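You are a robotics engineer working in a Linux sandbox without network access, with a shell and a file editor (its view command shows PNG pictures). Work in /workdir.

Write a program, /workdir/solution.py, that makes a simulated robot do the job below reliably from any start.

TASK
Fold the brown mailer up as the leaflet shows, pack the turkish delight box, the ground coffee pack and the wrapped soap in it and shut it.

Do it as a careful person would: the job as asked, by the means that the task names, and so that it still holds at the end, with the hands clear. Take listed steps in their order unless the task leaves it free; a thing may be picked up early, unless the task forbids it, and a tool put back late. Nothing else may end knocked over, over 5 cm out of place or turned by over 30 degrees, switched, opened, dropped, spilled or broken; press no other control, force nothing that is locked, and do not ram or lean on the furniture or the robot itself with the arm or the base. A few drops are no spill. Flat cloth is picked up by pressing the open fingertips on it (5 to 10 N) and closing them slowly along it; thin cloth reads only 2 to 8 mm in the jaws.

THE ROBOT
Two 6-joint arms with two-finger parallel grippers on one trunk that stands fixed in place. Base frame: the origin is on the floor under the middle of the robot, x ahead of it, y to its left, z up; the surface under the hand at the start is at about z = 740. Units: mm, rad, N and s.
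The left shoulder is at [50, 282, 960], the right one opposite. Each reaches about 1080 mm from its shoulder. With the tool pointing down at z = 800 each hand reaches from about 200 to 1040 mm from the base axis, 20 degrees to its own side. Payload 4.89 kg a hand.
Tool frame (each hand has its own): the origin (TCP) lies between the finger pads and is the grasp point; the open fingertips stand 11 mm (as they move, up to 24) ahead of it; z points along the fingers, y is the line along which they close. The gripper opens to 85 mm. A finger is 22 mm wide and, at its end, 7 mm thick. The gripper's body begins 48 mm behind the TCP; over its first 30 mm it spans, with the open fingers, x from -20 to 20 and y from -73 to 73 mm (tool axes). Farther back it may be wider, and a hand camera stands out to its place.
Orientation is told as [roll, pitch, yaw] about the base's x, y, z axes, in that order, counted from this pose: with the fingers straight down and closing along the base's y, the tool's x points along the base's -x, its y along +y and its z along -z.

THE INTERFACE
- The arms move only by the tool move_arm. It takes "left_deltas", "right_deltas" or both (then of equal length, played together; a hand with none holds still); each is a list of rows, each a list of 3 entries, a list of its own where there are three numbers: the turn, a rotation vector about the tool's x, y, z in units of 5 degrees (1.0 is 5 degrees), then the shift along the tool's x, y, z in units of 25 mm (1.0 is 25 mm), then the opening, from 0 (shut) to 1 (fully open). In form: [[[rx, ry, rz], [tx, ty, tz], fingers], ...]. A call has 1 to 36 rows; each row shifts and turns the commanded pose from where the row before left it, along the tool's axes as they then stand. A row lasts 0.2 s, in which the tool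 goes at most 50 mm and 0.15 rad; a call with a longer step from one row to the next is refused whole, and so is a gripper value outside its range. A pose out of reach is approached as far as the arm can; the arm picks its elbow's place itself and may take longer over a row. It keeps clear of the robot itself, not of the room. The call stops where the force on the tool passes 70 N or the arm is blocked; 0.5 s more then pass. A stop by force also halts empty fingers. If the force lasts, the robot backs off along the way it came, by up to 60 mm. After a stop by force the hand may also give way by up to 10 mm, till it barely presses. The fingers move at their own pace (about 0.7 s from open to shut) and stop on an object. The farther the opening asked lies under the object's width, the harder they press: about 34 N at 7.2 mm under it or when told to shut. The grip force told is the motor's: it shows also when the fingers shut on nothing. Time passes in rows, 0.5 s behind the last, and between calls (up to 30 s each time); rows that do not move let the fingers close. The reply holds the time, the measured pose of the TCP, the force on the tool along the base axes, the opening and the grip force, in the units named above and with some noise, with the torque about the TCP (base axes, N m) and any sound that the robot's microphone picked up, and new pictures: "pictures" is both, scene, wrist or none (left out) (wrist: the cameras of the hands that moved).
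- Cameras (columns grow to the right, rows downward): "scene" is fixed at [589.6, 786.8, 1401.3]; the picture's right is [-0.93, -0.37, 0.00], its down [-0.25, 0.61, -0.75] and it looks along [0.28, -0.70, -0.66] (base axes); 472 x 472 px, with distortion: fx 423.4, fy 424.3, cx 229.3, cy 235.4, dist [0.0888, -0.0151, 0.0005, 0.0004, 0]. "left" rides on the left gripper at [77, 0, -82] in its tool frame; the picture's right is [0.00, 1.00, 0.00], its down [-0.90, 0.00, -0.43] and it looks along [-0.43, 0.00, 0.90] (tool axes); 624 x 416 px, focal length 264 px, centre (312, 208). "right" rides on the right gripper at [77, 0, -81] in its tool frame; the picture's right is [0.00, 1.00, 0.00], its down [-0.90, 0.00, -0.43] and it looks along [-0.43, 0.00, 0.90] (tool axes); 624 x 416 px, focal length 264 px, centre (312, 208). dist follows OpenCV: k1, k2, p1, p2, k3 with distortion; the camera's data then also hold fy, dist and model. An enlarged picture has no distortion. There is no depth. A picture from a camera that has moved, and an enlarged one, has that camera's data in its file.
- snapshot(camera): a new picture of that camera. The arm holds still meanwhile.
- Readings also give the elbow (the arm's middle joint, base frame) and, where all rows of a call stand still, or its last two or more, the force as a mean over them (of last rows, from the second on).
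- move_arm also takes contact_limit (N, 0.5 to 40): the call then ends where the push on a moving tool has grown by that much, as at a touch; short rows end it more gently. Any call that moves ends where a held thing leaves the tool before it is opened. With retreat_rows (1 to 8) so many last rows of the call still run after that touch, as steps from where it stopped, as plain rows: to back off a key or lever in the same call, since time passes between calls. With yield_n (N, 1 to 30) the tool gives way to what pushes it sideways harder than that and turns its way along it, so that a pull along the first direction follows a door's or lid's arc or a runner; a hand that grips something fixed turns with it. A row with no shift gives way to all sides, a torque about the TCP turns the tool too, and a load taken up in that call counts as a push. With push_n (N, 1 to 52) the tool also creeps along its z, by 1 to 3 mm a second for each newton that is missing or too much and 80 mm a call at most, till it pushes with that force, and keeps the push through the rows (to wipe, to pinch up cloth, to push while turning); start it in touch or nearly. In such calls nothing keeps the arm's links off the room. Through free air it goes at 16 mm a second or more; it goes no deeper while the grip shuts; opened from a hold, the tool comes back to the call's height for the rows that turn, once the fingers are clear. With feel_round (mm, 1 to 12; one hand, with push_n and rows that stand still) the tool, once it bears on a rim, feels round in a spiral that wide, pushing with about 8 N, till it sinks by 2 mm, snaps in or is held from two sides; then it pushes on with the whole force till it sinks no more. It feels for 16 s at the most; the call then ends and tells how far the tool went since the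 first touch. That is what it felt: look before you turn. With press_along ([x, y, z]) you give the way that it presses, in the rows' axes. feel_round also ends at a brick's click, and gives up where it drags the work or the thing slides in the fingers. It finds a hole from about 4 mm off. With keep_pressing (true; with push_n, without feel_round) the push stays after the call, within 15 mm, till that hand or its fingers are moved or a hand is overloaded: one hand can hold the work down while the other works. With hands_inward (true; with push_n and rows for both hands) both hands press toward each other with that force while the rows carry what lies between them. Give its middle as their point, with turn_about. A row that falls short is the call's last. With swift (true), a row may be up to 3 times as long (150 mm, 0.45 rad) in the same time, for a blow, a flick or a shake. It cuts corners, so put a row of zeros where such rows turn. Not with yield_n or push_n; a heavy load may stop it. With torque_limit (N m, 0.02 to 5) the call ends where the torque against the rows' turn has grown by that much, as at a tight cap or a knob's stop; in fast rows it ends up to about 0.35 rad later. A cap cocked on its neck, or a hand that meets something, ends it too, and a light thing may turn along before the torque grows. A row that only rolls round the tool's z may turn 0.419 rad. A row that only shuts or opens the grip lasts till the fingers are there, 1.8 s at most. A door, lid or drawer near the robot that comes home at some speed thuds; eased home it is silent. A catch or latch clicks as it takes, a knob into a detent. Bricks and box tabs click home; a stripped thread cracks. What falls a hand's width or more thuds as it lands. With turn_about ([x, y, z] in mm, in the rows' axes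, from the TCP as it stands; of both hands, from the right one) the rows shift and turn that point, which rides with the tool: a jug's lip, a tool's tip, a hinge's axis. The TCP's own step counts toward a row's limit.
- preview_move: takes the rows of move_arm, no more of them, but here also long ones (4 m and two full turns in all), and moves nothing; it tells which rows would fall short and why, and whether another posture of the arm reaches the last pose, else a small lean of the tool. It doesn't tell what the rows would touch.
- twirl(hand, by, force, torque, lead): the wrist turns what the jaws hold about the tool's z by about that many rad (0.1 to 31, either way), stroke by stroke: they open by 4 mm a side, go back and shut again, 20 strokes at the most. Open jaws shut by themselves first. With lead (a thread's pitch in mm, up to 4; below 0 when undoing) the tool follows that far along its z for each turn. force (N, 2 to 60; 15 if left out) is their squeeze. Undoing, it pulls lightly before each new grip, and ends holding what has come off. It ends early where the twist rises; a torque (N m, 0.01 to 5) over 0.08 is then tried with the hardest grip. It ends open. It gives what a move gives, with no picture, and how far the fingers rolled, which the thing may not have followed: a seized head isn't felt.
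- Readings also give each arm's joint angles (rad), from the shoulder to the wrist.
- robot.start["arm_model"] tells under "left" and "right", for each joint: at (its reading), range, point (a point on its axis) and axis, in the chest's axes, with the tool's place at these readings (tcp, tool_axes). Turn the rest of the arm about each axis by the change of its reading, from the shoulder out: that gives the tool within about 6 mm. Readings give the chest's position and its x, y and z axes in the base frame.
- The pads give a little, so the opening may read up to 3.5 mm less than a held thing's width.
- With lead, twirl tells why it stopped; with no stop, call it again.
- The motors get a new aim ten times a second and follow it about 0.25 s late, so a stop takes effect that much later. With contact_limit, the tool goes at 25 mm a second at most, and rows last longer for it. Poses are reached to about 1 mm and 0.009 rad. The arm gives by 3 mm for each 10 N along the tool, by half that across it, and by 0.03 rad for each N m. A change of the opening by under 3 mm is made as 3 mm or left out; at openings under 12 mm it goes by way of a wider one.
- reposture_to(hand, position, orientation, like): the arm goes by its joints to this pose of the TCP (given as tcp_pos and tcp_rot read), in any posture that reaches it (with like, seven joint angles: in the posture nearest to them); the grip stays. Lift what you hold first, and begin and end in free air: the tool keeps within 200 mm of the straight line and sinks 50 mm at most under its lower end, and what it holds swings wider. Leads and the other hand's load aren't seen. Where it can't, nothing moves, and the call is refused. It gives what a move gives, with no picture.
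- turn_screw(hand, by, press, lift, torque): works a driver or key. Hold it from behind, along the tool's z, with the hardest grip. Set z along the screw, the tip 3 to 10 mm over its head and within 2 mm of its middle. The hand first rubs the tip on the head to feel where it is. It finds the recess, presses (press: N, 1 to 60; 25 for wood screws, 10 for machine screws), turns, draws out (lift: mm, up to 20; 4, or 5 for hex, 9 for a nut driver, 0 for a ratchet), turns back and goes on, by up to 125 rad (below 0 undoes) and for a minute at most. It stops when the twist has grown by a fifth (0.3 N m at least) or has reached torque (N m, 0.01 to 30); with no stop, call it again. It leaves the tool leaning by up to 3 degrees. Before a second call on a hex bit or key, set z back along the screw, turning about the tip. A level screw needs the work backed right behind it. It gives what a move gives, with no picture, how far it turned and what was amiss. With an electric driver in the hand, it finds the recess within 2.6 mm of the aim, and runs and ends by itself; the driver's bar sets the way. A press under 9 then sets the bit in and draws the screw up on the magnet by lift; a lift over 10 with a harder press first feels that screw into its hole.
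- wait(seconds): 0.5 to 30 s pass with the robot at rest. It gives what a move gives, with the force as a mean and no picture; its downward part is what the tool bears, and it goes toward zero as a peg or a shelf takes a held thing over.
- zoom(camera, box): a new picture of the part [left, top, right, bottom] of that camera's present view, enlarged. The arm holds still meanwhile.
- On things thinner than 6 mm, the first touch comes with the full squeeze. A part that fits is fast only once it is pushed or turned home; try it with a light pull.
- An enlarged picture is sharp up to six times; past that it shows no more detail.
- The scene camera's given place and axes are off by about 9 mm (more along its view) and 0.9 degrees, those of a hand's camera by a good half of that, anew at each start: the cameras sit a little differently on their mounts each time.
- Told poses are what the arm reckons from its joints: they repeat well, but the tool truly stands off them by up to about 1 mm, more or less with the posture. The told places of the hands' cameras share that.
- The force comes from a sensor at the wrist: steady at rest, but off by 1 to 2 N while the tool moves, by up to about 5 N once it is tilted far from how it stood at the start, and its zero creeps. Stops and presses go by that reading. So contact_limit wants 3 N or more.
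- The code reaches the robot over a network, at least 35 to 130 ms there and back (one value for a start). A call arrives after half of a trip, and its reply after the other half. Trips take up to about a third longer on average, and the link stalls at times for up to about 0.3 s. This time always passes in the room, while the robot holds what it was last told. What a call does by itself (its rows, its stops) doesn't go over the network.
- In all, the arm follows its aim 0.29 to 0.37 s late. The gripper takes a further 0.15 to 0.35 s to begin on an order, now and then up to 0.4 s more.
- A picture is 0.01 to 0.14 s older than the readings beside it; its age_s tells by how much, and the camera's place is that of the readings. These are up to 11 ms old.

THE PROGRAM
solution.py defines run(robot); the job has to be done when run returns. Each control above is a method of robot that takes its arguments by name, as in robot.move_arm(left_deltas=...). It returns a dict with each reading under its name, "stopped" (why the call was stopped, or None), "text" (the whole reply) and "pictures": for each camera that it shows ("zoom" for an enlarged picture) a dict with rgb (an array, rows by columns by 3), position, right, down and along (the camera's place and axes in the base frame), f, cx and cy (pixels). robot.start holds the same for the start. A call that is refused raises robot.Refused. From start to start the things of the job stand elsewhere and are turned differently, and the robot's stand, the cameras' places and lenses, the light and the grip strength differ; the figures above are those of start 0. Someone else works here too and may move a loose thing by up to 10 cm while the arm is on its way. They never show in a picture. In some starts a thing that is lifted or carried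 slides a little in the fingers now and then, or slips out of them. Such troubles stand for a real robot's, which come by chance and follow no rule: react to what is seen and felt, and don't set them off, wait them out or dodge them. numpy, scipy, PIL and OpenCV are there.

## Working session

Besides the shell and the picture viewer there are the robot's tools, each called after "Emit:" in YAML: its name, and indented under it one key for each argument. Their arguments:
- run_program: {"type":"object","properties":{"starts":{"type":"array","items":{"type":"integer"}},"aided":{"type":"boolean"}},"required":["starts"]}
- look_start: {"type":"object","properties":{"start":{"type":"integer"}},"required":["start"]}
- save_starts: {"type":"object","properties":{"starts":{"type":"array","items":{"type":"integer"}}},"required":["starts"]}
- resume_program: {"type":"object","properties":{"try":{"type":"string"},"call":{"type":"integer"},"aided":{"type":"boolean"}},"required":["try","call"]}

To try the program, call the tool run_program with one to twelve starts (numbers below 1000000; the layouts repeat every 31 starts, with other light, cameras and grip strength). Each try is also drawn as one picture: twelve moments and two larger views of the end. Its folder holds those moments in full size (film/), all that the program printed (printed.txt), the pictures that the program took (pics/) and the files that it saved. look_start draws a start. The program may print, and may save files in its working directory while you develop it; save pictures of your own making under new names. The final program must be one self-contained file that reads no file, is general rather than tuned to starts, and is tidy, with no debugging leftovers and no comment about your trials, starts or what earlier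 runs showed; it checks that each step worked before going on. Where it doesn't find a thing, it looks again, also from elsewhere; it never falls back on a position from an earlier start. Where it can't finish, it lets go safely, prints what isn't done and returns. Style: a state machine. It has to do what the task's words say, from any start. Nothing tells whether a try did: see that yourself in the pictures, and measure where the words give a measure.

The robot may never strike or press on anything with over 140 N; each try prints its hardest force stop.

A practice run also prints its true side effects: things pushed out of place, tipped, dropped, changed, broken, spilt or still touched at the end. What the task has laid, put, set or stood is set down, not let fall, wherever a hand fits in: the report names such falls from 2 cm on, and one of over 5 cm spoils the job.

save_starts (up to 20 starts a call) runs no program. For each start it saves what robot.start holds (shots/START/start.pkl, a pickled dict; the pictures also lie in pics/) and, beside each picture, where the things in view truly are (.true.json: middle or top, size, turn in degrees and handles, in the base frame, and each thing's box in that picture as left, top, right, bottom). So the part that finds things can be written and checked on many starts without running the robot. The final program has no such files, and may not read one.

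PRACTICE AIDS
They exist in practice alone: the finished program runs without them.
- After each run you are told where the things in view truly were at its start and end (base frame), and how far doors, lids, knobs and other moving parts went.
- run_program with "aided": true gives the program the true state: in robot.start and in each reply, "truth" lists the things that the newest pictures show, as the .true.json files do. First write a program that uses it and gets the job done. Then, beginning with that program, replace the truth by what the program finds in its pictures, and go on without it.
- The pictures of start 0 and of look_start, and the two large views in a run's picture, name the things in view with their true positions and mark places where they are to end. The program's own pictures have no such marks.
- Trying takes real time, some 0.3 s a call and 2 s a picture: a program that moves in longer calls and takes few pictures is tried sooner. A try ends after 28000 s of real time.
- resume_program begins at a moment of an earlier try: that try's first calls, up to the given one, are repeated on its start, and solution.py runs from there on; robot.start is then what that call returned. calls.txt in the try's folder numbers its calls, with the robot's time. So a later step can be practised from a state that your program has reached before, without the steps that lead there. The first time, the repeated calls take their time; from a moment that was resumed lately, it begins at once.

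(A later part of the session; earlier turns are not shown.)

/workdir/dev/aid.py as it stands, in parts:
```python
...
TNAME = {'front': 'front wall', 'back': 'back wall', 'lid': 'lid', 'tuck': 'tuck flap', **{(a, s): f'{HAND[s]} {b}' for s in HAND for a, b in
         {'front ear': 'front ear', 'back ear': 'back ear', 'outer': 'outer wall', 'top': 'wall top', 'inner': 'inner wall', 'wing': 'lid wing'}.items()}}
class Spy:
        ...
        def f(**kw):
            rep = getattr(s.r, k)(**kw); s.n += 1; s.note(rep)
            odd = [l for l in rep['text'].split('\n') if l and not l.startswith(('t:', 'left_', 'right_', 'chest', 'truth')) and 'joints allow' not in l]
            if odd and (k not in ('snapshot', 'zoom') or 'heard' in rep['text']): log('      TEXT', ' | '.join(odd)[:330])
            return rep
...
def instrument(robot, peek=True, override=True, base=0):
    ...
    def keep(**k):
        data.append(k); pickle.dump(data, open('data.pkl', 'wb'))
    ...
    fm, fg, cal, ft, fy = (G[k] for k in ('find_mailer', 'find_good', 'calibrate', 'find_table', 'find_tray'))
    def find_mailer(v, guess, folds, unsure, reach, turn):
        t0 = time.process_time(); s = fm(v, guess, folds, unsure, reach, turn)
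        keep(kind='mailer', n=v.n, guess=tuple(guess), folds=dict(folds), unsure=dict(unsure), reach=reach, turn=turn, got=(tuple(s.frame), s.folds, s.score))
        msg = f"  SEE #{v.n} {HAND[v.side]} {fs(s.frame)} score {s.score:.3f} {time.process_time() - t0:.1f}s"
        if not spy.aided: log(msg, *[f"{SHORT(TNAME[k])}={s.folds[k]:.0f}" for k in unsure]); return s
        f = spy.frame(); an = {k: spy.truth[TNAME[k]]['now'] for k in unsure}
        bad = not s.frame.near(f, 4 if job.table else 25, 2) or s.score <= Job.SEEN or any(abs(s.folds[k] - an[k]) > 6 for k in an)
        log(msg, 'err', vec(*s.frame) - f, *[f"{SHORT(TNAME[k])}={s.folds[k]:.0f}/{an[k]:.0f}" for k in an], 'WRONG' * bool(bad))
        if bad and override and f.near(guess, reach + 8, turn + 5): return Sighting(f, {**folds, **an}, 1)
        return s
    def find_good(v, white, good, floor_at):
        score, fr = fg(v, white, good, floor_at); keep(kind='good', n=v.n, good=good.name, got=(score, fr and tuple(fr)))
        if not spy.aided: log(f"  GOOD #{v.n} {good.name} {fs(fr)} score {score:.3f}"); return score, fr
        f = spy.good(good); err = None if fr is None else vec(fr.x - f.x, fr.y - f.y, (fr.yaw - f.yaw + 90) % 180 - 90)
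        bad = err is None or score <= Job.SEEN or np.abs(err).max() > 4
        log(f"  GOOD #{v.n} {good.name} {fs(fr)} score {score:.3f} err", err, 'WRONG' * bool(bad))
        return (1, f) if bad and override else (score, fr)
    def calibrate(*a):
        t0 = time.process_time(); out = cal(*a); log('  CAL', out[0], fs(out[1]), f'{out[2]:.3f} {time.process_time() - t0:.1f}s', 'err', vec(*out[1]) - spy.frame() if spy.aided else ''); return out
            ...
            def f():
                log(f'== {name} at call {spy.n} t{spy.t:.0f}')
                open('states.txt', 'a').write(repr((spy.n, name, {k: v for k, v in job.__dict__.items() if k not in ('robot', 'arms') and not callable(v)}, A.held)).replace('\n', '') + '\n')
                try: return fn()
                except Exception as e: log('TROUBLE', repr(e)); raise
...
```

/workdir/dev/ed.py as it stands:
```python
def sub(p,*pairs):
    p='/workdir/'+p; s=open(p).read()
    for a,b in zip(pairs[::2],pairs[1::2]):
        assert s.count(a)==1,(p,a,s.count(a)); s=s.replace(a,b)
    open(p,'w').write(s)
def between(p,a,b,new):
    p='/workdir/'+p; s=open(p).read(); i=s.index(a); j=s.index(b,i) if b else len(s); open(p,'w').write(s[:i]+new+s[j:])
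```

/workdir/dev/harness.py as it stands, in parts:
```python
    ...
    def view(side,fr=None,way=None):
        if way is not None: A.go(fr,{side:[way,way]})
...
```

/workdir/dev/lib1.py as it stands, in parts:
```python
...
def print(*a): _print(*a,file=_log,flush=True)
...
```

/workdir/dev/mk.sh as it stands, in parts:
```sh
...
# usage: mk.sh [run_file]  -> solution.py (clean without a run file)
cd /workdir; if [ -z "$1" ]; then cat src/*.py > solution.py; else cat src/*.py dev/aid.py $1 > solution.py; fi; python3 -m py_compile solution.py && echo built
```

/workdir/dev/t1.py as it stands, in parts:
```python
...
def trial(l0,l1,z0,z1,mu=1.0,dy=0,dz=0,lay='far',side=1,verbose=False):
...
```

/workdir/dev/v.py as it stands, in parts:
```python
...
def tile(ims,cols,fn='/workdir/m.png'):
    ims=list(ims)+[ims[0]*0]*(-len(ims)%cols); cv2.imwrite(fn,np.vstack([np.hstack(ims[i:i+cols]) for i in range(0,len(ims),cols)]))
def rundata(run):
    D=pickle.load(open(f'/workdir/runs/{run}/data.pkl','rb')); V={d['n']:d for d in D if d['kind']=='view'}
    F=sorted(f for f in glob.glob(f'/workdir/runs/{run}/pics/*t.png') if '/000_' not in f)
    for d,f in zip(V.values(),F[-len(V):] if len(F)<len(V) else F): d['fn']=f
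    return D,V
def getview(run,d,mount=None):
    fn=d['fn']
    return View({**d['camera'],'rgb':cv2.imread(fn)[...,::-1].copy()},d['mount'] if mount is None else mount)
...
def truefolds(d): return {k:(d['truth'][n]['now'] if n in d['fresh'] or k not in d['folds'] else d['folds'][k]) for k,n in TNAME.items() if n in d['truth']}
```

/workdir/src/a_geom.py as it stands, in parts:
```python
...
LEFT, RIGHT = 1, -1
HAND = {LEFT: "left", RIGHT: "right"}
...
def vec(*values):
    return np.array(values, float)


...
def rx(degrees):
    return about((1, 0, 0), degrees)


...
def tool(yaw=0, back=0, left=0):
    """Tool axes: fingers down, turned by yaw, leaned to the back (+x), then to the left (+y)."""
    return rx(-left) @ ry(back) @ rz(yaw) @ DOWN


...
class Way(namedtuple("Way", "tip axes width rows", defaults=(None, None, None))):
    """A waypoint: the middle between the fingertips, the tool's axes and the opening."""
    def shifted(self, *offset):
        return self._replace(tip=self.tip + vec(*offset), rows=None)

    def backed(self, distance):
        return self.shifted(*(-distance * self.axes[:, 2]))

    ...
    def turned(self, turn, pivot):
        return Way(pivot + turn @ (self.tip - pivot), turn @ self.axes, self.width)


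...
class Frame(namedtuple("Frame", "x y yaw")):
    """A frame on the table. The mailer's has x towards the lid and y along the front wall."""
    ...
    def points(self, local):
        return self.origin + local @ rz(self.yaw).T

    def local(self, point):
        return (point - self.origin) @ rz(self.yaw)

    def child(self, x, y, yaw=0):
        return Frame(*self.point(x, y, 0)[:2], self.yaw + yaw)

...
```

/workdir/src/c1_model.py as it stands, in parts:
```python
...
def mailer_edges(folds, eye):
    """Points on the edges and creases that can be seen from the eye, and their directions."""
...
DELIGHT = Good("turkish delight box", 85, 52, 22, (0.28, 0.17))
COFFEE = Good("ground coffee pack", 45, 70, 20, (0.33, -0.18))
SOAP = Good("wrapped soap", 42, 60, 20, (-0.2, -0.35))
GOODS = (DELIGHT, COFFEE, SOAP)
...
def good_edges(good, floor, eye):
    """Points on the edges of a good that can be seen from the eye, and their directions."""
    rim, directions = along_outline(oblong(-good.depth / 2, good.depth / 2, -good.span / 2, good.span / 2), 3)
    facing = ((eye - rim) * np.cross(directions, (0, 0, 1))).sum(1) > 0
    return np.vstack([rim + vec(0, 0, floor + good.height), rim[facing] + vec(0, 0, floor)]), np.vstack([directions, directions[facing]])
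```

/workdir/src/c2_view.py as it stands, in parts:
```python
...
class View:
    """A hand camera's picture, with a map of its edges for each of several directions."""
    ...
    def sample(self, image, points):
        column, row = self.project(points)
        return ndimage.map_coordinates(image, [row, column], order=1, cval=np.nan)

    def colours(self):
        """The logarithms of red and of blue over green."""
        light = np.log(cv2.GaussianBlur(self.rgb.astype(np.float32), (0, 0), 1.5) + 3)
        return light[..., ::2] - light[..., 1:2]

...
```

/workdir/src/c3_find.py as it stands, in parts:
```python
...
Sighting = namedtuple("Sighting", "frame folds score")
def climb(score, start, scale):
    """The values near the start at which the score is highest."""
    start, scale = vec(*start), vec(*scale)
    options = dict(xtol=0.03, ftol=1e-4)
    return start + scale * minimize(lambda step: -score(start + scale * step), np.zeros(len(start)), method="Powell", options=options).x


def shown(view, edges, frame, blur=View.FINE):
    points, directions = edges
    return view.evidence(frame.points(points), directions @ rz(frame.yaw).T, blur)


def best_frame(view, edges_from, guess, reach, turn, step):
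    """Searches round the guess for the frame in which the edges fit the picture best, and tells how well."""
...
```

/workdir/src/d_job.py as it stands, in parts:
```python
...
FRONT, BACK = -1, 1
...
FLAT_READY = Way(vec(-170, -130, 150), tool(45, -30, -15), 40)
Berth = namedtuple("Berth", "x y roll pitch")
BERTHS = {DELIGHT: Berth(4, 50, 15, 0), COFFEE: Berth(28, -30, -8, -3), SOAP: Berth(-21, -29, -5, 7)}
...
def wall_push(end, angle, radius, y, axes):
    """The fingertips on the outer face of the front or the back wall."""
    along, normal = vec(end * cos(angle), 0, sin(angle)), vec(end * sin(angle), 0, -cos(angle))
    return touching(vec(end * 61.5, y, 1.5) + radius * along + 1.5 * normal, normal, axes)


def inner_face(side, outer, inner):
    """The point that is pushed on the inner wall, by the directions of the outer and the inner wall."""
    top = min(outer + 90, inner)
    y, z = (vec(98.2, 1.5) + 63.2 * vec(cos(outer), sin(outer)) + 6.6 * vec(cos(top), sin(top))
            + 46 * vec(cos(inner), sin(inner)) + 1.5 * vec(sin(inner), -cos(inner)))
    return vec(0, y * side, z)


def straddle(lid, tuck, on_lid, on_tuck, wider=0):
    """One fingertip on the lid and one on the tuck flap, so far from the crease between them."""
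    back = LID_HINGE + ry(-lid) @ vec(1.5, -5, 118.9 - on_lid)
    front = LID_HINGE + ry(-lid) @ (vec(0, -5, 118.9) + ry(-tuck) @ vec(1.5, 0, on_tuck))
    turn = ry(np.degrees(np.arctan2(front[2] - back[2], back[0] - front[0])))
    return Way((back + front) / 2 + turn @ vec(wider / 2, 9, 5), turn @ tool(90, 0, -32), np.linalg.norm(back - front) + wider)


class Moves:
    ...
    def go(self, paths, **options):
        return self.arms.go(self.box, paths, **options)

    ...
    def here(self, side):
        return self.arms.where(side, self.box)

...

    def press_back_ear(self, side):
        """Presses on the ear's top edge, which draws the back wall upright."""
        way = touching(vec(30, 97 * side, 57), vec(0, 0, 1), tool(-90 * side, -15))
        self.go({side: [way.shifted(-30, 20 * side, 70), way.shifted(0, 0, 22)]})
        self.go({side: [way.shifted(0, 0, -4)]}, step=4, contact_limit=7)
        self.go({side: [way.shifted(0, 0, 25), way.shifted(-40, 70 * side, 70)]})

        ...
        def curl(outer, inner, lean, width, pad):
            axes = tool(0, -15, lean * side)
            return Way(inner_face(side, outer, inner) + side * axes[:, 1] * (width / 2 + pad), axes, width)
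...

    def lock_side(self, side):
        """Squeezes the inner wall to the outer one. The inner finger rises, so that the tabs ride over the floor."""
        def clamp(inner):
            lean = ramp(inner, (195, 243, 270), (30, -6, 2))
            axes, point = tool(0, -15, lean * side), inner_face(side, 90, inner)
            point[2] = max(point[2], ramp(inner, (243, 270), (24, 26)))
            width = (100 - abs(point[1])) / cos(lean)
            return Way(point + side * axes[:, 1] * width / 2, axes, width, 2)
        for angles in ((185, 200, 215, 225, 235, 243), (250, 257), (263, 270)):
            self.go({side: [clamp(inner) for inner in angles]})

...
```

```bash
cd /workdir
cat > /tmp/e1.py <<'P'
exec(open('/workdir/dev/ed.py').read())
between('src/c3_find.py','def find_mailer(','def calibrate(','''def between(name, least, most):
    """The ways in which a crease may stand."""
    return [{name: angle} for angle in range(least, most + 1, 2)]


def find_mailer(view, guess, folds, doubts, reach, turn):
    """The mailer's frame and the angles of its creases. Each doubt lists the ways in which some of them may stand."""
    def fit(frame, angles, blur):
        return shown(view, mailer_edges({**folds, **angles}, frame.local(view.eye)), frame, blur)
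    frame = best_frame(view, lambda eye: mailer_edges(folds, eye), guess, reach, turn, 6)[1]
    angles = {}
    for options in doubts:
        angles.update(max(options, key=lambda option: fit(frame, {**angles, **option}, View.MEDIUM).sum()))
    values = climb(lambda trial: fit(Frame(*trial[:3]), dict(zip(angles, trial[3:])), View.FINE).sum(),
                   (*frame, *angles.values()), (1, 1, 0.4, *np.ones(len(angles))))
    frame, angles = Frame(*values[:3]), dict(zip(angles, values[3:]))
    return Sighting(frame, {**folds, **angles}, fit(frame, angles, View.FINE).mean())


''')
between('src/d_job.py','    def press_back_ear(','    def lock_side(','''    def right_back_wall(self, side):
        """Pushes the back wall upright by the lid's wing, or its ear would stand too high for the side to roll over it."""
        def arc(angle):
            return wall_push(BACK, angle, 120, 118 * side, tool(0, 6, 60 * side))
        self.go({side: [Way(vec(30, 215 * side, 150), arc(68).axes, 0), arc(68).shifted(0, 70 * side, 10), arc(68),
                        arc(95)._replace(rows=6), arc(95)._replace(rows=2), arc(90), arc(88).shifted(0, 90 * side, 0)]})

    def curl_side(self, side):
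        """The other hand tips the mailer so that a finger gets under the side, lifts it and curls it over the ears."""
        grip = self.here(-side)
        tilted = [grip.turned(rx(angle * side), vec(0, -99 * side, 0)) for angle in (7, 14)]
        under = Way(vec(0, 205 * side, 36), tool(0, -15, 50 * side), 0)
        self.go({-side: tilted, side: [under.shifted(0, 60 * side, 60), under.shifted(0, 45 * side, 4)]})
        self.go({side: [under]})
        self.go({-side: [tilted[0], grip], side: [curl(side, *CURL[0])]})
        self.go({side: [curl(side, *stage) for stage in CURL[1:]]}, step=20)

    def catch_side(self, side):
        """Takes a curled side that has sprung open between the fingers again."""
        outside = Way(vec(0, 150 * side, 65), tool(0, -15, 55 * side), 85)
        self.go({side: [outside.backed(70).shifted(0, 0, 30), outside.backed(40), outside]})
        self.go({side: [outside.shifted(0, -73 * side, 0), curl(side, *CURL[-1])]}, step=10)

''')
sub('src/d_job.py','def straddle(','''def curl(side, outer, inner, lean, width, pad):
    """The inner finger on the inner wall, with so much of the finger between its pad and the wall."""
    axes = tool(0, -15, lean * side)
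    return Way(inner_face(side, outer, inner) + side * axes[:, 1] * (width / 2 + pad), axes, width)


def straddle(''',
'''Berth = namedtuple(''','''CURL = ((26, 26, 50, 0, 7), (40, 40, 48, 0, 7), (60, 60, 45, 0, 7), (78, 80, 42, 0, 7),
        (90, 105, 40, 20, 7), (90, 130, 36, 50, 7), (90, 155, 32, 64, 4), (90, 172, 30, 62, 0))
Berth = namedtuple(''')
sub('dev/aid.py',"""    def find_mailer(v, guess, folds, unsure, reach, turn):
        t0 = time.process_time(); s = fm(v, guess, folds, unsure, reach, turn)
        keep(kind='mailer', n=v.n, guess=tuple(guess), folds=dict(folds), unsure=dict(unsure),""","""    def find_mailer(v, guess, folds, doubts, reach, turn):
        t0 = time.process_time(); s = fm(v, guess, folds, doubts, reach, turn); unsure = [k for o in doubts for k in o[0]]
        keep(kind='mailer', n=v.n, guess=tuple(guess), folds=dict(folds), doubts=doubts,""")
P
python3 /tmp/e1.py; cat dev/harness.py
cat > /tmp/q.py <<'P'
exec(open('/workdir/dev/v.py').read())
for run in ('021_start4','021_start2','022_start4','021_start3','021_start20'):
    D,V=rundata(run); print(run)
    for n,d in V.items():
        if n>170: 
            T=d['truth']; print('  ',n,d['who'],HAND[d['side']],[ [round(T[TNAME[k,s]]['now']) for k in('outer','top','inner')] for s in HAND],[round(T[k]['now']) for k in('lid','tuck flap')],d['packed'])
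P
python3 /tmp/q.py
```

```text
"""Runs the program's states in the replica, with the truth (plus noise) in place of vision."""
import sys,time,pickle,os,glob; sys.path.insert(0,'/workdir/dev')
import rep, numpy as np
np.set_printoptions(precision=1,suppress=True,linewidth=200)
def load():
    G={}
    for p in sorted(glob.glob('/workdir/src/*.py')): exec(compile(open(p).read(),os.path.basename(p)[:-3],'exec'),G)
    return G
def moved(dx,dy,turn=0):
    c,s=np.cos(np.radians(turn)),np.sin(np.radians(turn))
    return {k:((770+dx+c*(p[0]-770)-s*(p[1]+165),-165+dy+s*(p[0]-770)+c*(p[1]+165),p[2]),y+turn,z,col) for k,(p,y,z,col) in rep.GOODS.items()}
LAY={'nom':dict(c=(751,225),th=36,edge=575,tray=(770,-165)),'far':dict(c=(802,314),th=-7,edge=675,tray=(870,-65),goods=moved(100,100)),
     'rot':dict(c=(760,156),th=29,edge=625,tray=(782,-224),goods=moved(12,-59,90))}
CODE={'FW':'front','BW':'back','LID':'lid','TF':'tuck',**{s+a:(b,n) for s,n in(('L',1),('R',-1)) for a,b in dict(FE='front ear',BE='back ear',OW='outer',WT='top',IW='inner',LW='wing').items()}}
KEEP=('box','folds','locked','packed','carried','table','tray')
def make(lay='nom',load_from=None,noise=0,seed=0,verbose=True,**kw):
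    G=load(); r=rep.Robot(**{**LAY[lay],**kw},seed=seed); F=G['Frame']; rng=np.random.default_rng(seed)
    if load_from: r.load(f'/tmp/st_{lay}_{load_from}.pkl')
    j=G['Job'](r); A=j.arms
    for sd,h in G['HAND'].items(): A.aim[sd]=A.measured(sd,r.g[h])
    def frame():
        p,R=r.boxpose(); e=rng.normal(0,1,3)*noise
        return F(p[0]+e[0],p[1]+e[1],np.degrees(np.arctan2(R[1,0],R[0,0]))+0.4*e[2])
    def view(side,fr=None,way=None):
        if way is not None: A.go(fr,{side:[way,way]})
    def find_mailer(view,guess,folds,unsure,*a):
        an={CODE[k]:v for k,v in r.angles().items()}; return G['Sighting'](frame(),{**folds,**{k:an[k] for k in unsure}},1)
    def find_good(view,white,g,floor_at):
        n=[k for k in r.goods if k in g.name][0]; a=r.m.joint(n).qposadr[0]; q=r.d.qpos[a:a+7]; yaw=np.degrees(2*np.arctan2(q[6],q[3]))+(0 if n=='delight' else 90)
        er=rng.normal(0,1,3)*noise; f=F(q[0]*1000+er[0],q[1]*1000+er[1],yaw+er[2])
        return (1,f) if floor_at(f.origin) is not None else (0,None)
    j.view=view
    G.update(find_mailer=find_mailer,find_good=find_good,calibrate=lambda *a:(np.zeros(6),frame(),1),white_balance=lambda *a:0,find_table=lambda *a:F(r.edge,0,0),find_tray=lambda *a:F(*LAY[lay]['tray'],0))
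    def goods():
        p,R=r.boxpose(); out=[]
        for n in r.goods:
            a=r.m.joint(n).qposadr[0]; q=r.d.qpos[a:a+7]; out.append(f"{n}{R.T@(q[:3]*1000-p)} {np.degrees(2*np.arctan2(q[6],q[3])):.0f}")
        print(*out)
    j.goods=goods
    def save(name):
        r.save(f'/tmp/st_{lay}_{name}.pkl')
        open(f'/tmp/st_{lay}_{name}.txt','w').write(repr({**{k:getattr(j,k) for k in KEEP},'held':A.held}))
    j.save=save
    if load_from:
        D=eval(open(f'/tmp/st_{lay}_{load_from}.txt').read(),{**G,'array':np.array}); A.held=D.pop('held'); j.__dict__.update(D)
    go=A.go
    def go2(*a,**k):
        try: return go(*a,**k)
        finally:
            fr=sys._getframe(1)
            while fr.f_code.co_name in('go','go2','view','settle'): fr=fr.f_back
            rp=r.report()
            if verbose==2 or (verbose and rp): print(f'{r.d.time:5.1f} {fr.f_code.co_name}:{fr.f_lineno} {r.state() if verbose==2 else ""} | {rp}')
    A.go=go2
    return G,r,j
021_start4
   175 look right [[0, 0, 0], [0, 0, 0]] [1, 0] 0
   201 look right [[1, 0, 0], [50, 38, 60]] [0, 0] 0
   208 look left [[1, 0, 0], [50, 38, 60]] [0, 0] 0
   217 look right [[0, 0, 0], [50, 38, 60]] [0, 0] 0
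021_start2
   174 look right [[0, 0, 0], [0, 0, 0]] [1, 0] 0
   201 look right [[1, 0, 0], [40, 43, 63]] [0, 0] 0
   208 look left [[1, 0, 0], [40, 43, 63]] [0, 0] 0
   217 look right [[0, 0, 0], [40, 43, 63]] [0, 0] 0
022_start4
   210 look right [[1, 1, 0], [90, 72, 107]] [1, 0] 0
   216 look right [[1, 1, 0], [90, 72, 107]] [0, 0] 0
   225 look left [[1, 1, 0], [86, 51, 85]] [0, 0] 0
   257 look left [[90, 88, 92], [85, 55, 82]] [0, 0] 0
   267 pick right [[90, 88, 92], [85, 54, 81]] [0, 0] 0
   271 pick right [[90, 88, 92], [85, 54, 81]] [0, 0] 0
   284 pick right [[90, 88, 92], [51, 43, 64]] [0, 0] 0
   288 pick right [[90, 87, 92], [50, 43, 64]] [-1, 0] 0
021_start3
   193 look right [[1, 0, 0], [90, 81, 98]] [0, 0] 0
   199 look right [[1, 0, 0], [90, 81, 98]] [0, 0] 0
   208 look left [[1, 0, 0], [90, 81, 98]] [0, 0] 0
   234 look left [[90, 90, 89], [90, 81, 98]] [0, 0] 0
   244 pick right [[90, 90, 89], [90, 81, 98]] [0, 0] 0
   248 pick right [[90, 90, 89], [90, 81, 98]] [0, 0] 0
   260 lay right [[90, 90, 89], [90, 81, 98]] [0, 0] 0
   262 lay left [[90, 90, 89], [90, 81, 98]] [0, 0] 0
   271 look right [[90, 90, 89], [90, 81, 98]] [0, 0] 0
   276 pick right [[90, 90, 89], [90, 81, 98]] [0, 0] 1
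   280 pick right [[90, 90, 89], [90, 81, 98]] [0, 0] 1
   292 lay right [[90, 90, 89], [90, 81, 98]] [0, 0] 1
   294 lay left [[90, 90, 89], [90, 81, 98]] [0, 0] 1
   303 look right [[90, 90, 89], [90, 81, 98]] [0, 0] 1
   308 pick right [[90, 90, 89], [90, 81, 98]] [0, 0] 2
   312 pick right [[90, 90, 89], [90, 81, 98]] [0, 0] 2
   324 lay right [[90, 90, 89], [90, 81, 98]] [0, 0] 2
   326 lay left [[90, 90, 89], [90, 81, 98]] [0, 0] 2
   335 look right [[90, 90, 89], [90, 81, 98]] [0, 0] 2
   339 look right [[90, 90, 89], [90, 81, 98]] [0, 0] 3
   356 look left [[90, 90, 89], [90, 81, 98]] [-2, 60] 3
   359 look left [[90, 90, 89], [90, 81, 98]] [-2, 60] 3
   395 look left [[90, 90, 89], [90, 81, 98]] [60, 50] 3
   399 look right [[90, 90, 89], [90, 81, 98]] [60, 50] 3
021_start20
   176 look right [[0, 0, 0], [0, 0, 0]] [1, 0] 0
   202 look right [[1, 0, 0], [90, 81, 98]] [0, 0] 0
   208 look right [[1, 0, 0], [90, 81, 98]] [0, 0] 0
   217 look left [[1, 0, 0], [90, 81, 98]] [0, 0] 0
   243 look left [[90, 94, 86], [90, 81, 98]] [0, 0] 0
   253 pick right [[90, 94, 86], [90, 81, 98]] [0, 0] 0
   257 pick right [[90, 94, 86], [90, 81, 98]] [0, 0] 0
   269 lay right [[90, 94, 86], [90, 81, 98]] [0, 0] 0
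   271 lay left [[90, 94, 86], [90, 81, 98]] [0, 0] 0
   280 look right [[90, 94, 86], [90, 81, 98]] [0, 0] 0
   285 pick right [[90, 94, 86], [90, 81, 98]] [0, 0] 1
   289 pick right [[90, 94, 86], [90, 81, 98]] [0, 0] 1
   301 lay right [[90, 94, 86], [90, 81, 98]] [0, 0] 1
   303 lay left [[90, 94, 86], [90, 81, 98]] [0, 0] 1
   312 look right [[90, 94, 86], [90, 81, 98]] [0, 0] 1
   317 pick right [[90, 94, 86], [90, 81, 98]] [0, 0] 2
   321 pick right [[90, 94, 86], [90, 81, 98]] [0, 0] 2
   333 lay right [[90, 94, 86], [90, 81, 98]] [0, 0] 2
   335 lay left [[90, 94, 86], [90, 81, 98]] [0, 0] 2
   344 look right [[90, 94, 86], [90, 81, 98]] [0, 0] 2
   348 look right [[90, 94, 86], [90, 81, 98]] [0, 0] 3
   365 look left [[90, 94, 86], [90, 81, 98]] [-3, 58] 3
   368 look left [[90, 94, 86], [90, 81, 98]] [-3, 58] 3
   406 look left [[90, 93, 86], [90, 81, 98]] [90, 89] 3
```

```bash
cd /workdir; cat > /tmp/q.py <<'P'
exec(open('/workdir/dev/v.py').read())
def side_shapes(side):
    names=[(n,side) for n in('outer','top','inner')]
    return [dict(zip(names,a)) for a in [(o,0,0) for o in range(0,50,4)]+[(o,t,i) for o in range(32,91,4) for t,i in((40,60),(50,85))]+[(90,90,90)]]
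def lid_shapes():
    return [{'lid':l,'tuck':t,('wing',LEFT):w,('wing',RIGHT):w} for l,t,w in [(l,t,89 if l>30 else 50) for l in range(-4,77,4) for t in(50,60,70)]+[(l,89,89) for l in range(78,93,2)]]
for run,ns,kind in (('021_start4',(175,201,217),'s'),('021_start2',(174,201,217),'s'),('022_start4',(210,225,257),'s'),('021_start3',(193,199),'s'),('021_start20',(176,202),'s'),('021_start3',(356,395,399),'l'),('021_start20',(365,406),'l')):
    D,V=rundata(run)
    for n in ns:
        d=V[n]; v=getview(run,d); f=truefolds(d); box=Frame(*d['frame'])
        T=d['truth']
        if kind=='s':
            opts=side_shapes(RIGHT); keys=list(opts[0]); f.update({k:90 for k in keys})
        else:
            opts=lid_shapes(); keys=list(opts[0]); f.update({'lid':90,'tuck':89,('wing',LEFT):89,('wing',RIGHT):89})
        t0=time.time(); s=find_mailer(v,box,f,[opts],12,5)
        sc=[shown(v,mailer_edges({**f,**o},s.frame.local(v.eye)),s.frame,View.MEDIUM).sum() for o in opts]
        top=np.argsort(sc)[::-1][:4]
        print(run,n,HAND[d['side']],'true',[round(T[TNAME[k]]['now']) for k in keys],'got',[round(s.folds[k]) for k in keys],f'{s.score:.3f} err',vec(*s.frame)-box,f'{time.time()-t0:.1f}s',[(list(opts[i].values()),round(sc[i],1)) for i in top])
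P
python3 /tmp/q.py
```

```text
021_start4 175 right true [0, 0, 0] got [9, -11, -4] 0.107 err [0.9 0.1 0.3] 0.8s [([4, 0, 0], np.float32(137.3)), ([0, 0, 0], np.float32(134.0)), ([8, 0, 0], np.float32(133.5)), ([12, 0, 0], np.float32(129.9))]
021_start4 201 right true [50, 38, 60] got [51, 47, 51] 0.120 err [ 0.9 -0.8  0.7] 0.8s [([52, 40, 60], np.float32(127.0)), ([48, 40, 60], np.float32(114.7)), ([56, 40, 60], np.float32(108.5)), ([48, 50, 85], np.float32(108.2))]
021_start4 217 right true [50, 38, 60] got [50, 39, 60] 0.116 err [ 1.1 -0.4  0.9] 0.7s [([52, 40, 60], np.float32(121.7)), ([48, 40, 60], np.float32(117.5)), ([48, 50, 85], np.float32(107.0)), ([52, 50, 85], np.float32(103.3))]
021_start2 174 right true [0, 0, 0] got [5, -4, -4] 0.117 err [-0.2 -0.1  0.1] 0.8s [([0, 0, 0], np.float32(143.3)), ([4, 0, 0], np.float32(141.3)), ([8, 0, 0], np.float32(135.2)), ([12, 0, 0], np.float32(132.2))]
021_start2 201 right true [40, 43, 63] got [41, 44, 61] 0.136 err [-0.2 -0.1  0.3] 0.6s [([44, 40, 60], np.float32(154.0)), ([40, 40, 60], np.float32(147.7)), ([40, 0, 0], np.float32(146.3)), ([36, 0, 0], np.float32(145.6))]
021_start2 217 right true [40, 43, 63] got [42, 41, 63] 0.137 err [-0.8  0.2  0. ] 0.7s [([44, 40, 60], np.float32(154.7)), ([40, 40, 60], np.float32(150.0)), ([40, 0, 0], np.float32(147.1)), ([44, 0, 0], np.float32(146.9))]
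022_start4 210 right true [90, 72, 107] got [90, 91, 90] 0.110 err [ 1.4 -1.5  0.8] 0.4s [([90, 90, 90], np.float32(124.3)), ([8, 0, 0], np.float32(112.0)), ([4, 0, 0], np.float32(111.8)), ([12, 0, 0], np.float32(110.3))]
022_start4 225 left true [86, 51, 85] got [86, 57, 80] 0.110 err [ 2.2 -0.5  1. ] 0.7s [([88, 50, 85], np.float32(116.6)), ([4, 0, 0], np.float32(111.5)), ([8, 0, 0], np.float32(109.4)), ([84, 50, 85], np.float32(109.2))]
022_start4 257 left true [85, 55, 82] got [86, 59, 80] 0.122 err [ 2.5 -0.3  0.5] 0.8s [([88, 50, 85], np.float32(102.0)), ([88, 40, 60], np.float32(98.5)), ([84, 50, 85], np.float32(97.6)), ([4, 0, 0], np.float32(93.6))]
021_start3 193 right true [90, 81, 98] got [88, 95, 87] 0.122 err [-0.3  1.3  0.1] 0.8s [([90, 90, 90], np.float32(131.5)), ([8, 0, 0], np.float32(125.2)), ([4, 0, 0], np.float32(125.1)), ([0, 0, 0], np.float32(124.3))]
021_start3 199 right true [90, 81, 98] got [89, 92, 89] 0.153 err [-1.3  0.7  0. ] 0.5s [([90, 90, 90], np.float32(163.2)), ([8, 0, 0], np.float32(150.9)), ([12, 0, 0], np.float32(150.2)), ([4, 0, 0], np.float32(149.9))]
021_start20 176 right true [0, 0, 0] got [4, 1, -8] 0.120 err [-0.8 -0.8  0.6] 0.8s [([4, 0, 0], np.float32(153.7)), ([0, 0, 0], np.float32(152.6)), ([8, 0, 0], np.float32(147.9)), ([12, 0, 0], np.float32(141.6))]
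021_start20 202 right true [90, 81, 98] got [89, 90, 89] 0.126 err [-0.8 -1.3  0.6] 0.5s [([90, 90, 90], np.float32(131.3)), ([36, 50, 85], np.float32(116.5)), ([8, 0, 0], np.float32(113.1)), ([4, 0, 0], np.float32(113.0))]
021_start3 356 left true [-2, 60, 1, 5] got [-2, 57, 50, 36] 0.112 err [-1.7  0.9 -0.6] 0.8s [([0, 60, 50, 50], np.float32(94.1)), ([-4, 60, 50, 50], np.float32(92.7)), ([0, 50, 50, 50], np.float32(92.7)), ([90, 89, 89, 89], np.float32(92.5))]
021_start3 395 left true [60, 50, 88, 88] got [64, 47, 94, 115] 0.212 err [-3.2  0.6 -0.4] 1.0s [([64, 50, 89, 89], np.float32(97.3)), ([64, 70, 89, 89], np.float32(85.0)), ([64, 60, 89, 89], np.float32(85.0)), ([48, 60, 89, 89], np.float32(56.1))]
021_start3 399 right true [60, 50, 88, 88] got [61, 49, 170, 94] 0.200 err [-0.1  0.2 -0.3] 1.1s [([60, 50, 89, 89], np.float32(93.7)), ([60, 60, 89, 89], np.float32(84.9)), ([60, 70, 89, 89], np.float32(84.7)), ([64, 60, 89, 89], np.float32(64.9))]
021_start20 365 left true [-3, 58, 1, 8] got [89, 108, 90, 12] 0.149 err [-2.1 -1.8  0.5] 1.0s [([90, 89, 89, 89], np.float32(112.2)), ([84, 89, 89, 89], np.float32(111.4)), ([86, 89, 89, 89], np.float32(110.6)), ([88, 89, 89, 89], np.float32(110.1))]
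021_start20 406 left true [90, 89, 89, 89] got [92, 88, 90, 96] 0.165 err [-2.5 -2.1  0.8] 0.7s [([92, 89, 89, 89], np.float32(128.9)), ([90, 89, 89, 89], np.float32(127.9)), ([88, 89, 89, 89], np.float32(116.0)), ([86, 89, 89, 89], np.float32(109.7))]
```

```bash
cd /workdir; cat > /tmp/q.py <<'P'
exec(open('/workdir/dev/v.py').read())
ims=[]
for run,ns in (('021_start3',(260,262,271,303,335)),('021_start20',(269,280,312,344))):
    D,V=rundata(run)
    for n in ns:
        d=V[n]; v=getview(run,d); box=Frame(*d['frame']); T=d['truth']; ims.append(v.rgb[...,::-1].copy())
        if d['who']=='lay': continue
        for g in GOODS:
            sc,fr=find_good(v,d['white'],g,lambda p: 3 if np.abs(box.local(p)[:2]/(70,105)).max()<1 else None)
            t=T[g.name]; print(run,n,g.name,f'{sc:.3f}',fr and box.local(fr.origin)[:2],fr and round((fr.yaw-box.yaw+90)%180-90),'true',box.local(vec(*t['centre'])),round((t['yaw']+(0 if g is DELIGHT else 90)-box.yaw+90)%180-90))
tile(ims,3)
P
python3 /tmp/q.py
```

```text
021_start3 271 turkish delight box 0.148 [ 3.4 48.1] -1 true [ 1.5 48.  14. ] -1
021_start3 271 ground coffee pack 0.086 [-24.8 -13.9] 2 true [ 134.6 -352.6   14. ] 1
021_start3 271 wrapped soap 0.000 None None true [ 193.6 -252.    14. ] 1
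021_start3 303 turkish delight box 0.155 [-2.1 53.6] 2 true [ 0.5 53.  14. ] 2
021_start3 303 ground coffee pack 0.180 [ 25.2 -27.1] 0 true [ 25.3 -27.7  13. ] 1
021_start3 303 wrapped soap 0.000 None None true [ 193.6 -252.    14. ] 1
021_start3 335 turkish delight box 0.158 [-2.  53.2] 2 true [ 0.5 53.  14. ] 2
021_start3 335 ground coffee pack 0.000 None None true [ 25.3 -27.7  13. ] 1
021_start3 335 wrapped soap 0.180 [-17.2 -24.8] -1 true [-21.7 -26.2  13. ] 0
021_start20 280 turkish delight box 0.153 [ 3.9 44.4] 1 true [ 1.8 46.  14. ] 0
021_start20 280 ground coffee pack 0.091 [-23.6 -16.4] 2 true [ 102.1 -414.5   14. ] 8
021_start20 280 wrapped soap 0.000 None None true [ 147.6 -307.3   14. ] 8
021_start20 312 turkish delight box 0.159 [-1.6 49.4] 4 true [ 0.7 51.  14. ] 2
021_start20 312 ground coffee pack 0.000 None None true [ 26.2 -30.9  13. ] 0
021_start20 312 wrapped soap 0.000 None None true [ 147.6 -307.3   14. ] 8
021_start20 344 turkish delight box 0.159 [-1.5 49.3] 4 true [ 0.7 51.  14. ] 2
021_start20 344 ground coffee pack 0.169 [ 26.9 -31.6] 2 true [ 26.2 -30.9  13. ] 0
021_start20 344 wrapped soap 0.181 [-15.8 -31.1] 0 true [-21.8 -30.1  13. ] 1
```

View /workdir/m.png

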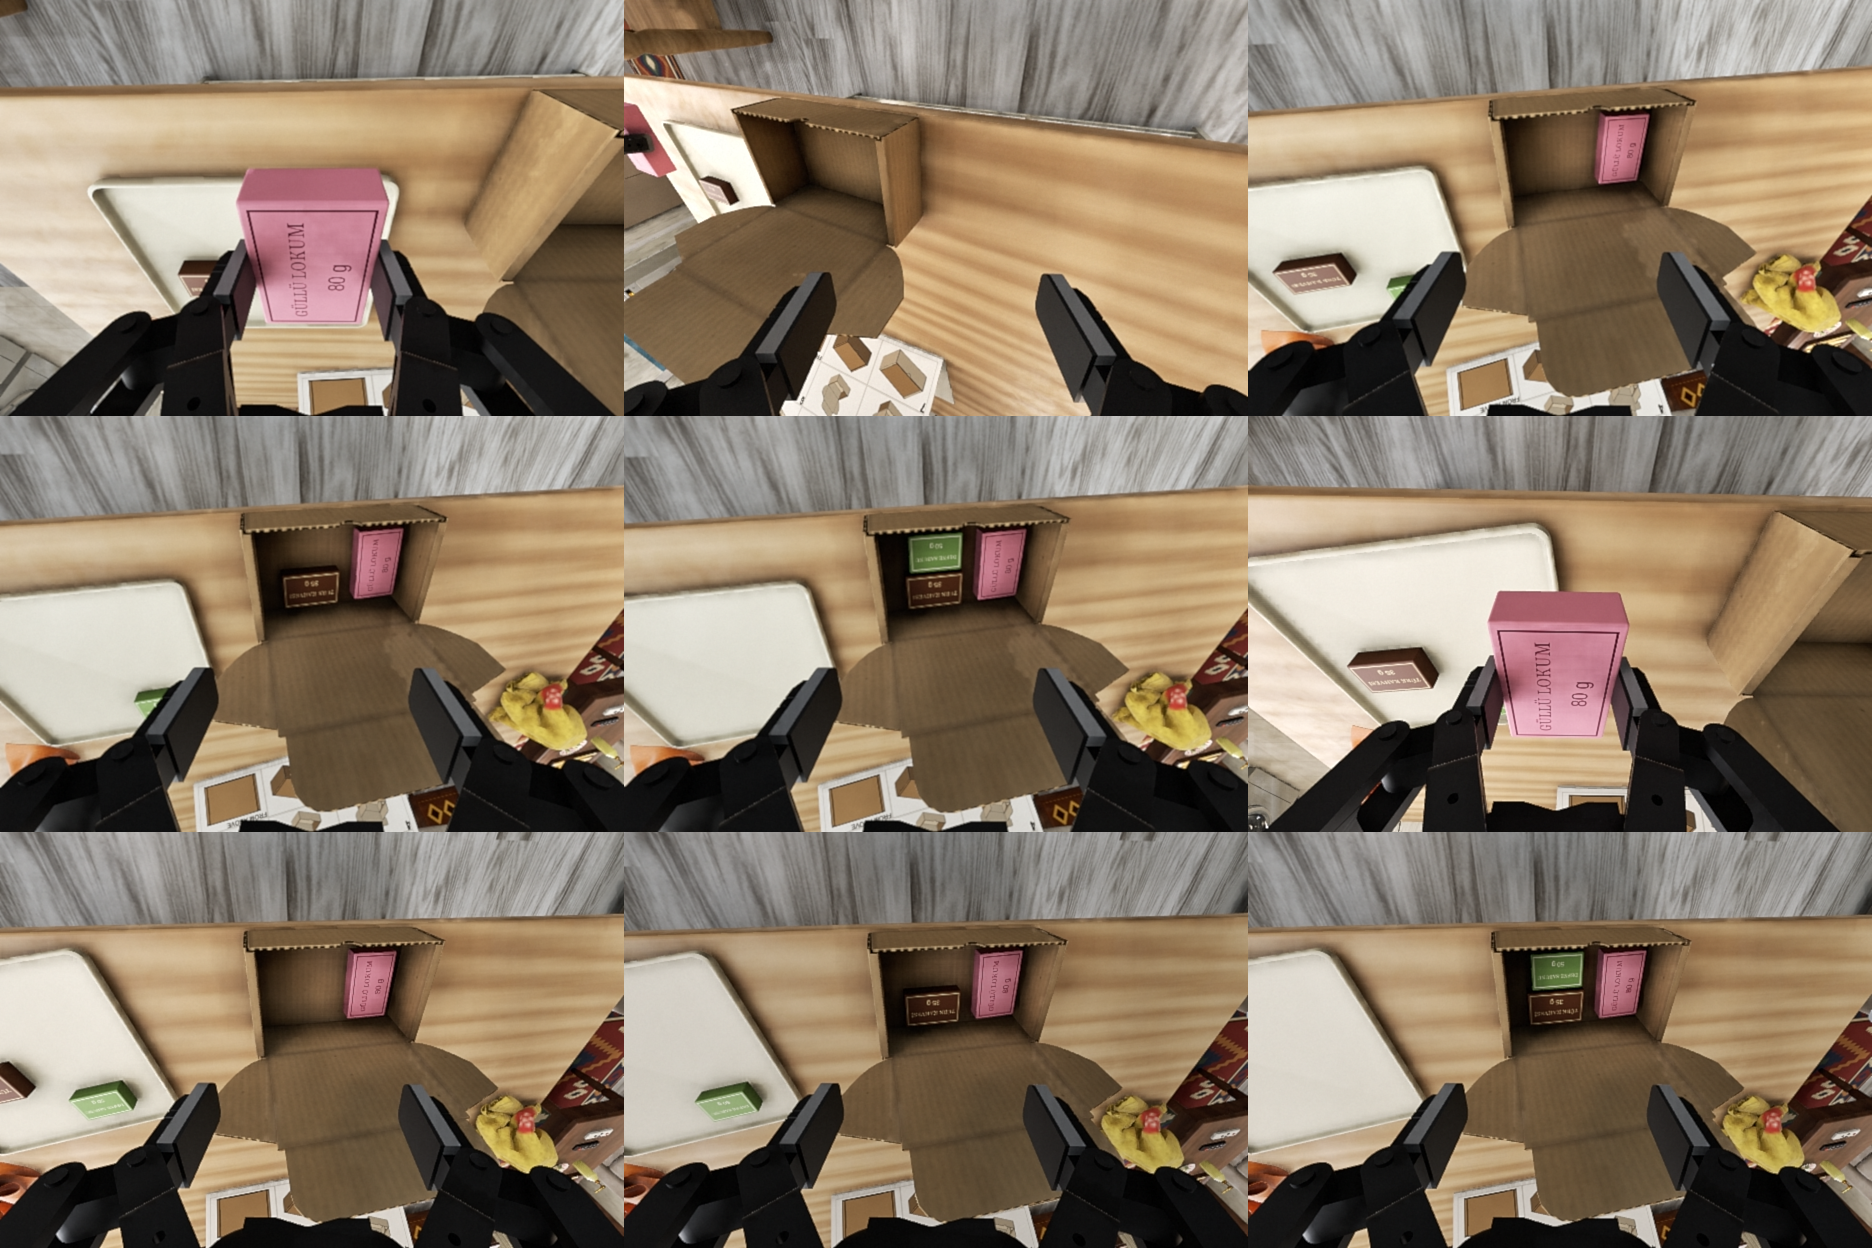

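```bash
cd /workdir; cat > /tmp/q.py <<'P'
exec(open('/workdir/dev/v.py').read())
B={DELIGHT:(4,50),COFFEE:(28,-30),SOAP:(-21,-29)}
for run,ns in (('021_start3',(234,262,294,326,271,303,335)),('021_start20',(243,271,303,335,280,312,344))):
    D,V=rundata(run)
    for n in ns:
        d=V[n]; v=getview(run,d); box=Frame(*d['frame']); T=d['truth']; f=truefolds(d)
        s=find_mailer(v,box.child(3,-3,1),f,[],12,5)
        print(run,n,d['who'],f'{s.score:.3f}',vec(*s.frame)-box,end=' ')
        if d['who']=='lay': print(); continue
        for g in GOODS:
            sc,fr=best_frame(v,lambda eye: good_edges(g,3,eye),s.frame.child(*B[g]),21,30,3)
            t=T[g.name]; tr=box.local(vec(*t['centre']))
            print('|',g.name[-6:],f'{sc:.3f}',s.frame.local(fr.origin)[:2],round(fr.yaw-box.yaw),tr[:2] if abs(tr[1])<100 else 'ABSENT',end=' ')
        print()
P
python3 /tmp/q.py
```

```text
021_start3 234 look 0.136 [-1.   0.4  0. ] | ht box 0.146 [-3.1 63. ] 0 ABSENT | e pack 0.047 [ 24.2 -26.7] 2 ABSENT | d soap 0.080 [-44.7  -4.2] 1 ABSENT 
021_start3 262 lay 0.163 [-2.   0.6 -0.9] 
021_start3 294 lay 0.160 [-1.7  0.7 -1. ] 
021_start3 326 lay 0.157 [-1.6  1.1 -1. ] 
021_start3 271 look 0.157 [-1.3  0.7 -0.1] | ht box 0.148 [ 4.7 47.5] -1 [ 1.5 48. ] | e pack 0.102 [-44.  -21.7] 0 ABSENT | d soap 0.124 [-24.2 -58. ] 1 ABSENT 
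021_start3 303 look 0.157 [-1.4  1.3 -0.1] | ht box 0.155 [-0.9 52.3] 2 [ 0.5 53. ] | e pack 0.180 [ 26.7 -28.4] 0 [ 25.3 -27.7] | d soap 0.149 [-25.  -58.8] 1 ABSENT 
021_start3 335 look 0.154 [-1.2  1.  -0.1] | ht box 0.158 [-0.9 52.2] 2 [ 0.5 53. ] | e pack 0.161 [ 26.8 -28.6] 0 [ 25.3 -27.7] | d soap 0.180 [-16.  -25.9] -1 [-21.7 -26.2] 
021_start20 243 look 0.144 [-0.2 -1.   0.5] | ht box 0.134 [-4.9 62.3] 1 ABSENT | e pack 0.050 [ 23.5 -44.1] 0 ABSENT | d soap 0.068 [-43.9  -8.8] 0 ABSENT 
021_start20 271 lay 0.144 [ 0.6 -1.3  0.7] 
021_start20 303 lay 0.148 [ 0.9 -1.2  0.5] 
021_start20 335 lay 0.142 [ 0.8 -1.   0.6] 
021_start20 280 look 0.159 [-0.3 -1.4  0.7] | ht box 0.153 [ 4.7 45.7] 1 [ 1.8 46. ] | e pack 0.139 [ 71.4 -54.9] 0 ABSENT | d soap 0.140 [-24.3 -59.3] 1 ABSENT 
021_start20 312 look 0.155 [-0.5 -1.1  0.8] | ht box 0.159 [-0.4 50.5] 4 [ 0.7 51. ] | e pack 0.197 [ 26.8 -30.9] 1 [ 26.2 -30.9] | d soap 0.162 [-24.6 -58.7] 1 ABSENT 
021_start20 344 look 0.149 [-0.4 -1.3  0.8] | ht box 0.159 [-0.5 50.6] 4 [ 0.7 51. ] | e pack 0.169 [ 26.9 -30.7] 2 [ 26.2 -30.9] | d soap 0.181 [-15.8 -29.5] 0 [-21.8 -30.1] 
```

```bash
cd /workdir; cat > /tmp/q.py <<'P'
exec(open('/workdir/dev/v.py').read())
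np.set_printoptions(precision=2)
B={DELIGHT:(4,50),COFFEE:(28,-30),SOAP:(-21,-29)}
for run,ns in (('021_start3',(234,244,271,303,335)),('021_start20',(253,280,312,344))):
    D,V=rundata(run)
    for n in ns:
        d=V[n]; v=getview(run,d); box=Frame(*d['frame']); T=d['truth']; C=v.colours()-d['white']
        print(run,n,HAND[d['side']],end=' ')
        for g in GOODS:
            t=T[g.name]; tr=box.local(vec(*t['centre'])); fr=box.child(*B[g]); inside=abs(tr[1])<100
            if d['who']=='pick': fr=Frame(*t['centre'][:2],t['yaw']+(0 if g is DELIGHT else 90))
            face=fr.points(np.array([(x*g.depth,y*g.span,23) for x in np.linspace(-.4,.4,9) for y in np.linspace(-.4,.4,9)]))
            c=np.array([v.sample(C[...,i],face) for i in(0,1)]); print('|',g.name[-6:],'IN ' if inside else 'out',np.nanmedian(c,1),np.nanstd(c,1),int(np.nanmedian(v.sample(v.rgb.mean(2),face))),end=' ')
        print()
P
python3 /tmp/q.py
```

```text
021_start3 234 left | ht box out [ 0.21 -0.31] [0.01 0.03] 61 | e pack out [ 0.24 -0.36] [0.04 0.07] 46 | d soap out [ 0.23 -0.34] [0.04 0.08] 60 
021_start3 244 right | ht box out [0.21 0.19] [0.02 0.01] 201 | e pack out [ 0.24 -0.11] [0.08 0.02] 92 | d soap out [-0.21 -0.29] [0.03 0.08] 148 
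021_start3 271 right | ht box IN  [0.47 0.23] [0.04 0.01] 141 | e pack out [ 0.22 -0.3 ] [0.02 0.05] 59 | d soap out [ 0.23 -0.28] [0.01 0.04] 81 
021_start3 303 right | ht box IN  [0.46 0.23] [0.04 0.01] 133 | e pack IN  [ 0.38 -0.34] [0.12 0.07] 38 | d soap out [ 0.23 -0.32] [0.08 0.07] 55 
021_start3 335 right | ht box IN  [0.47 0.23] [0.04 0.01] 132 | e pack IN  [ 0.38 -0.35] [0.12 0.07] 39 | d soap IN  [-0.25 -0.46] [0.04 0.11] 92 
021_start20 253 right | ht box out [0.21 0.17] [0.02 0.01] 199 | e pack out [ 0.26 -0.11] [0.07 0.02] 97 | d soap out [-0.18 -0.31] [0.03 0.08] 143 
021_start20 280 right | ht box IN  [0.47 0.2 ] [0.05 0.01] 141 | e pack out [ 0.22 -0.29] [0.01 0.04] 65 | d soap out [ 0.24 -0.28] [0.01 0.04] 75 
021_start20 312 right | ht box IN  [0.46 0.2 ] [0.05 0.01] 122 | e pack IN  [ 0.41 -0.36] [0.13 0.07] 37 | d soap out [ 0.24 -0.31] [0.04 0.06] 53 
021_start20 344 right | ht box IN  [0.46 0.2 ] [0.05 0.01] 129 | e pack IN  [ 0.41 -0.35] [0.12 0.07] 39 | d soap IN  [-0.23 -0.45] [0.05 0.11] 90 
```

```bash
cd /workdir; cat > /tmp/q.py <<'P'
exec(open('/workdir/dev/v.py').read())
for run,ns in (('021_start3',(193,199,271,303,335,339)),('021_start20',(202,208,280,312,344,348))):
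    D,V=rundata(run)
    for n in ns:
        d=V[n]; v=getview(run,d); box=Frame(*d['frame']); T=d['truth']; print(run,n,end=' ')
        for g in GOODS:
            sc,fr=find_good(v,d['white']+vec(0.12,-0.11),g,lambda p: 3 if np.abs(box.local(p)[:2]/(60,90)).max()<1 else None)
            t=T[g.name]; tr=box.local(vec(*t['centre']))[:2]; print('|',g.name[-6:],f'{sc:.3f}',fr and box.local(fr.origin)[:2],tr if abs(tr[1])<100 else 'ABSENT',end=' ')
        print()
P
python3 /tmp/q.py
```

```text
021_start3 193 | ht box 0.000 None ABSENT | e pack 0.000 None ABSENT | d soap 0.000 None ABSENT 
021_start3 199 | ht box 0.000 None ABSENT | e pack 0.000 None ABSENT | d soap 0.000 None ABSENT 
021_start3 271 | ht box 0.148 [ 3.4 48.2] [ 1.5 48. ] | e pack 0.000 None ABSENT | d soap 0.000 None ABSENT 
021_start3 303 | ht box 0.155 [-2.1 53.6] [ 0.5 53. ] | e pack 0.180 [ 25.2 -27.1] [ 25.3 -27.7] | d soap 0.000 None ABSENT 
021_start3 335 | ht box 0.158 [-2.  53.2] [ 0.5 53. ] | e pack 0.161 [ 25.6 -27.7] [ 25.3 -27.7] | d soap 0.180 [-17.2 -24.9] [-21.7 -26.2] 
021_start3 339 | ht box 0.157 [-2.  53.4] [ 0.5 53. ] | e pack 0.166 [ 26.2 -27.6] [ 25.3 -27.7] | d soap 0.181 [-17.3 -25.2] [-21.7 -26.2] 
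021_start20 202 | ht box 0.000 None ABSENT | e pack 0.000 None ABSENT | d soap 0.000 None ABSENT 
021_start20 208 | ht box 0.000 None ABSENT | e pack 0.000 None ABSENT | d soap 0.000 None ABSENT 
021_start20 280 | ht box 0.153 [ 3.9 44.4] [ 1.8 46. ] | e pack 0.000 None ABSENT | d soap 0.000 None ABSENT 
021_start20 312 | ht box 0.159 [-1.6 49.4] [ 0.7 51. ] | e pack 0.197 [ 26.7 -31.6] [ 26.2 -30.9] | d soap 0.000 None ABSENT 
021_start20 344 | ht box 0.159 [-1.5 49.3] [ 0.7 51. ] | e pack 0.169 [ 26.9 -31.6] [ 26.2 -30.9] | d soap 0.181 [-15.8 -31.1] [-21.8 -30.1] 
021_start20 348 | ht box 0.159 [-1.6 49.4] [ 0.7 51. ] | e pack 0.172 [ 27.1 -31.6] [ 26.2 -30.9] | d soap 0.191 [-15.9 -30.4] [-21.8 -30.1] 
```

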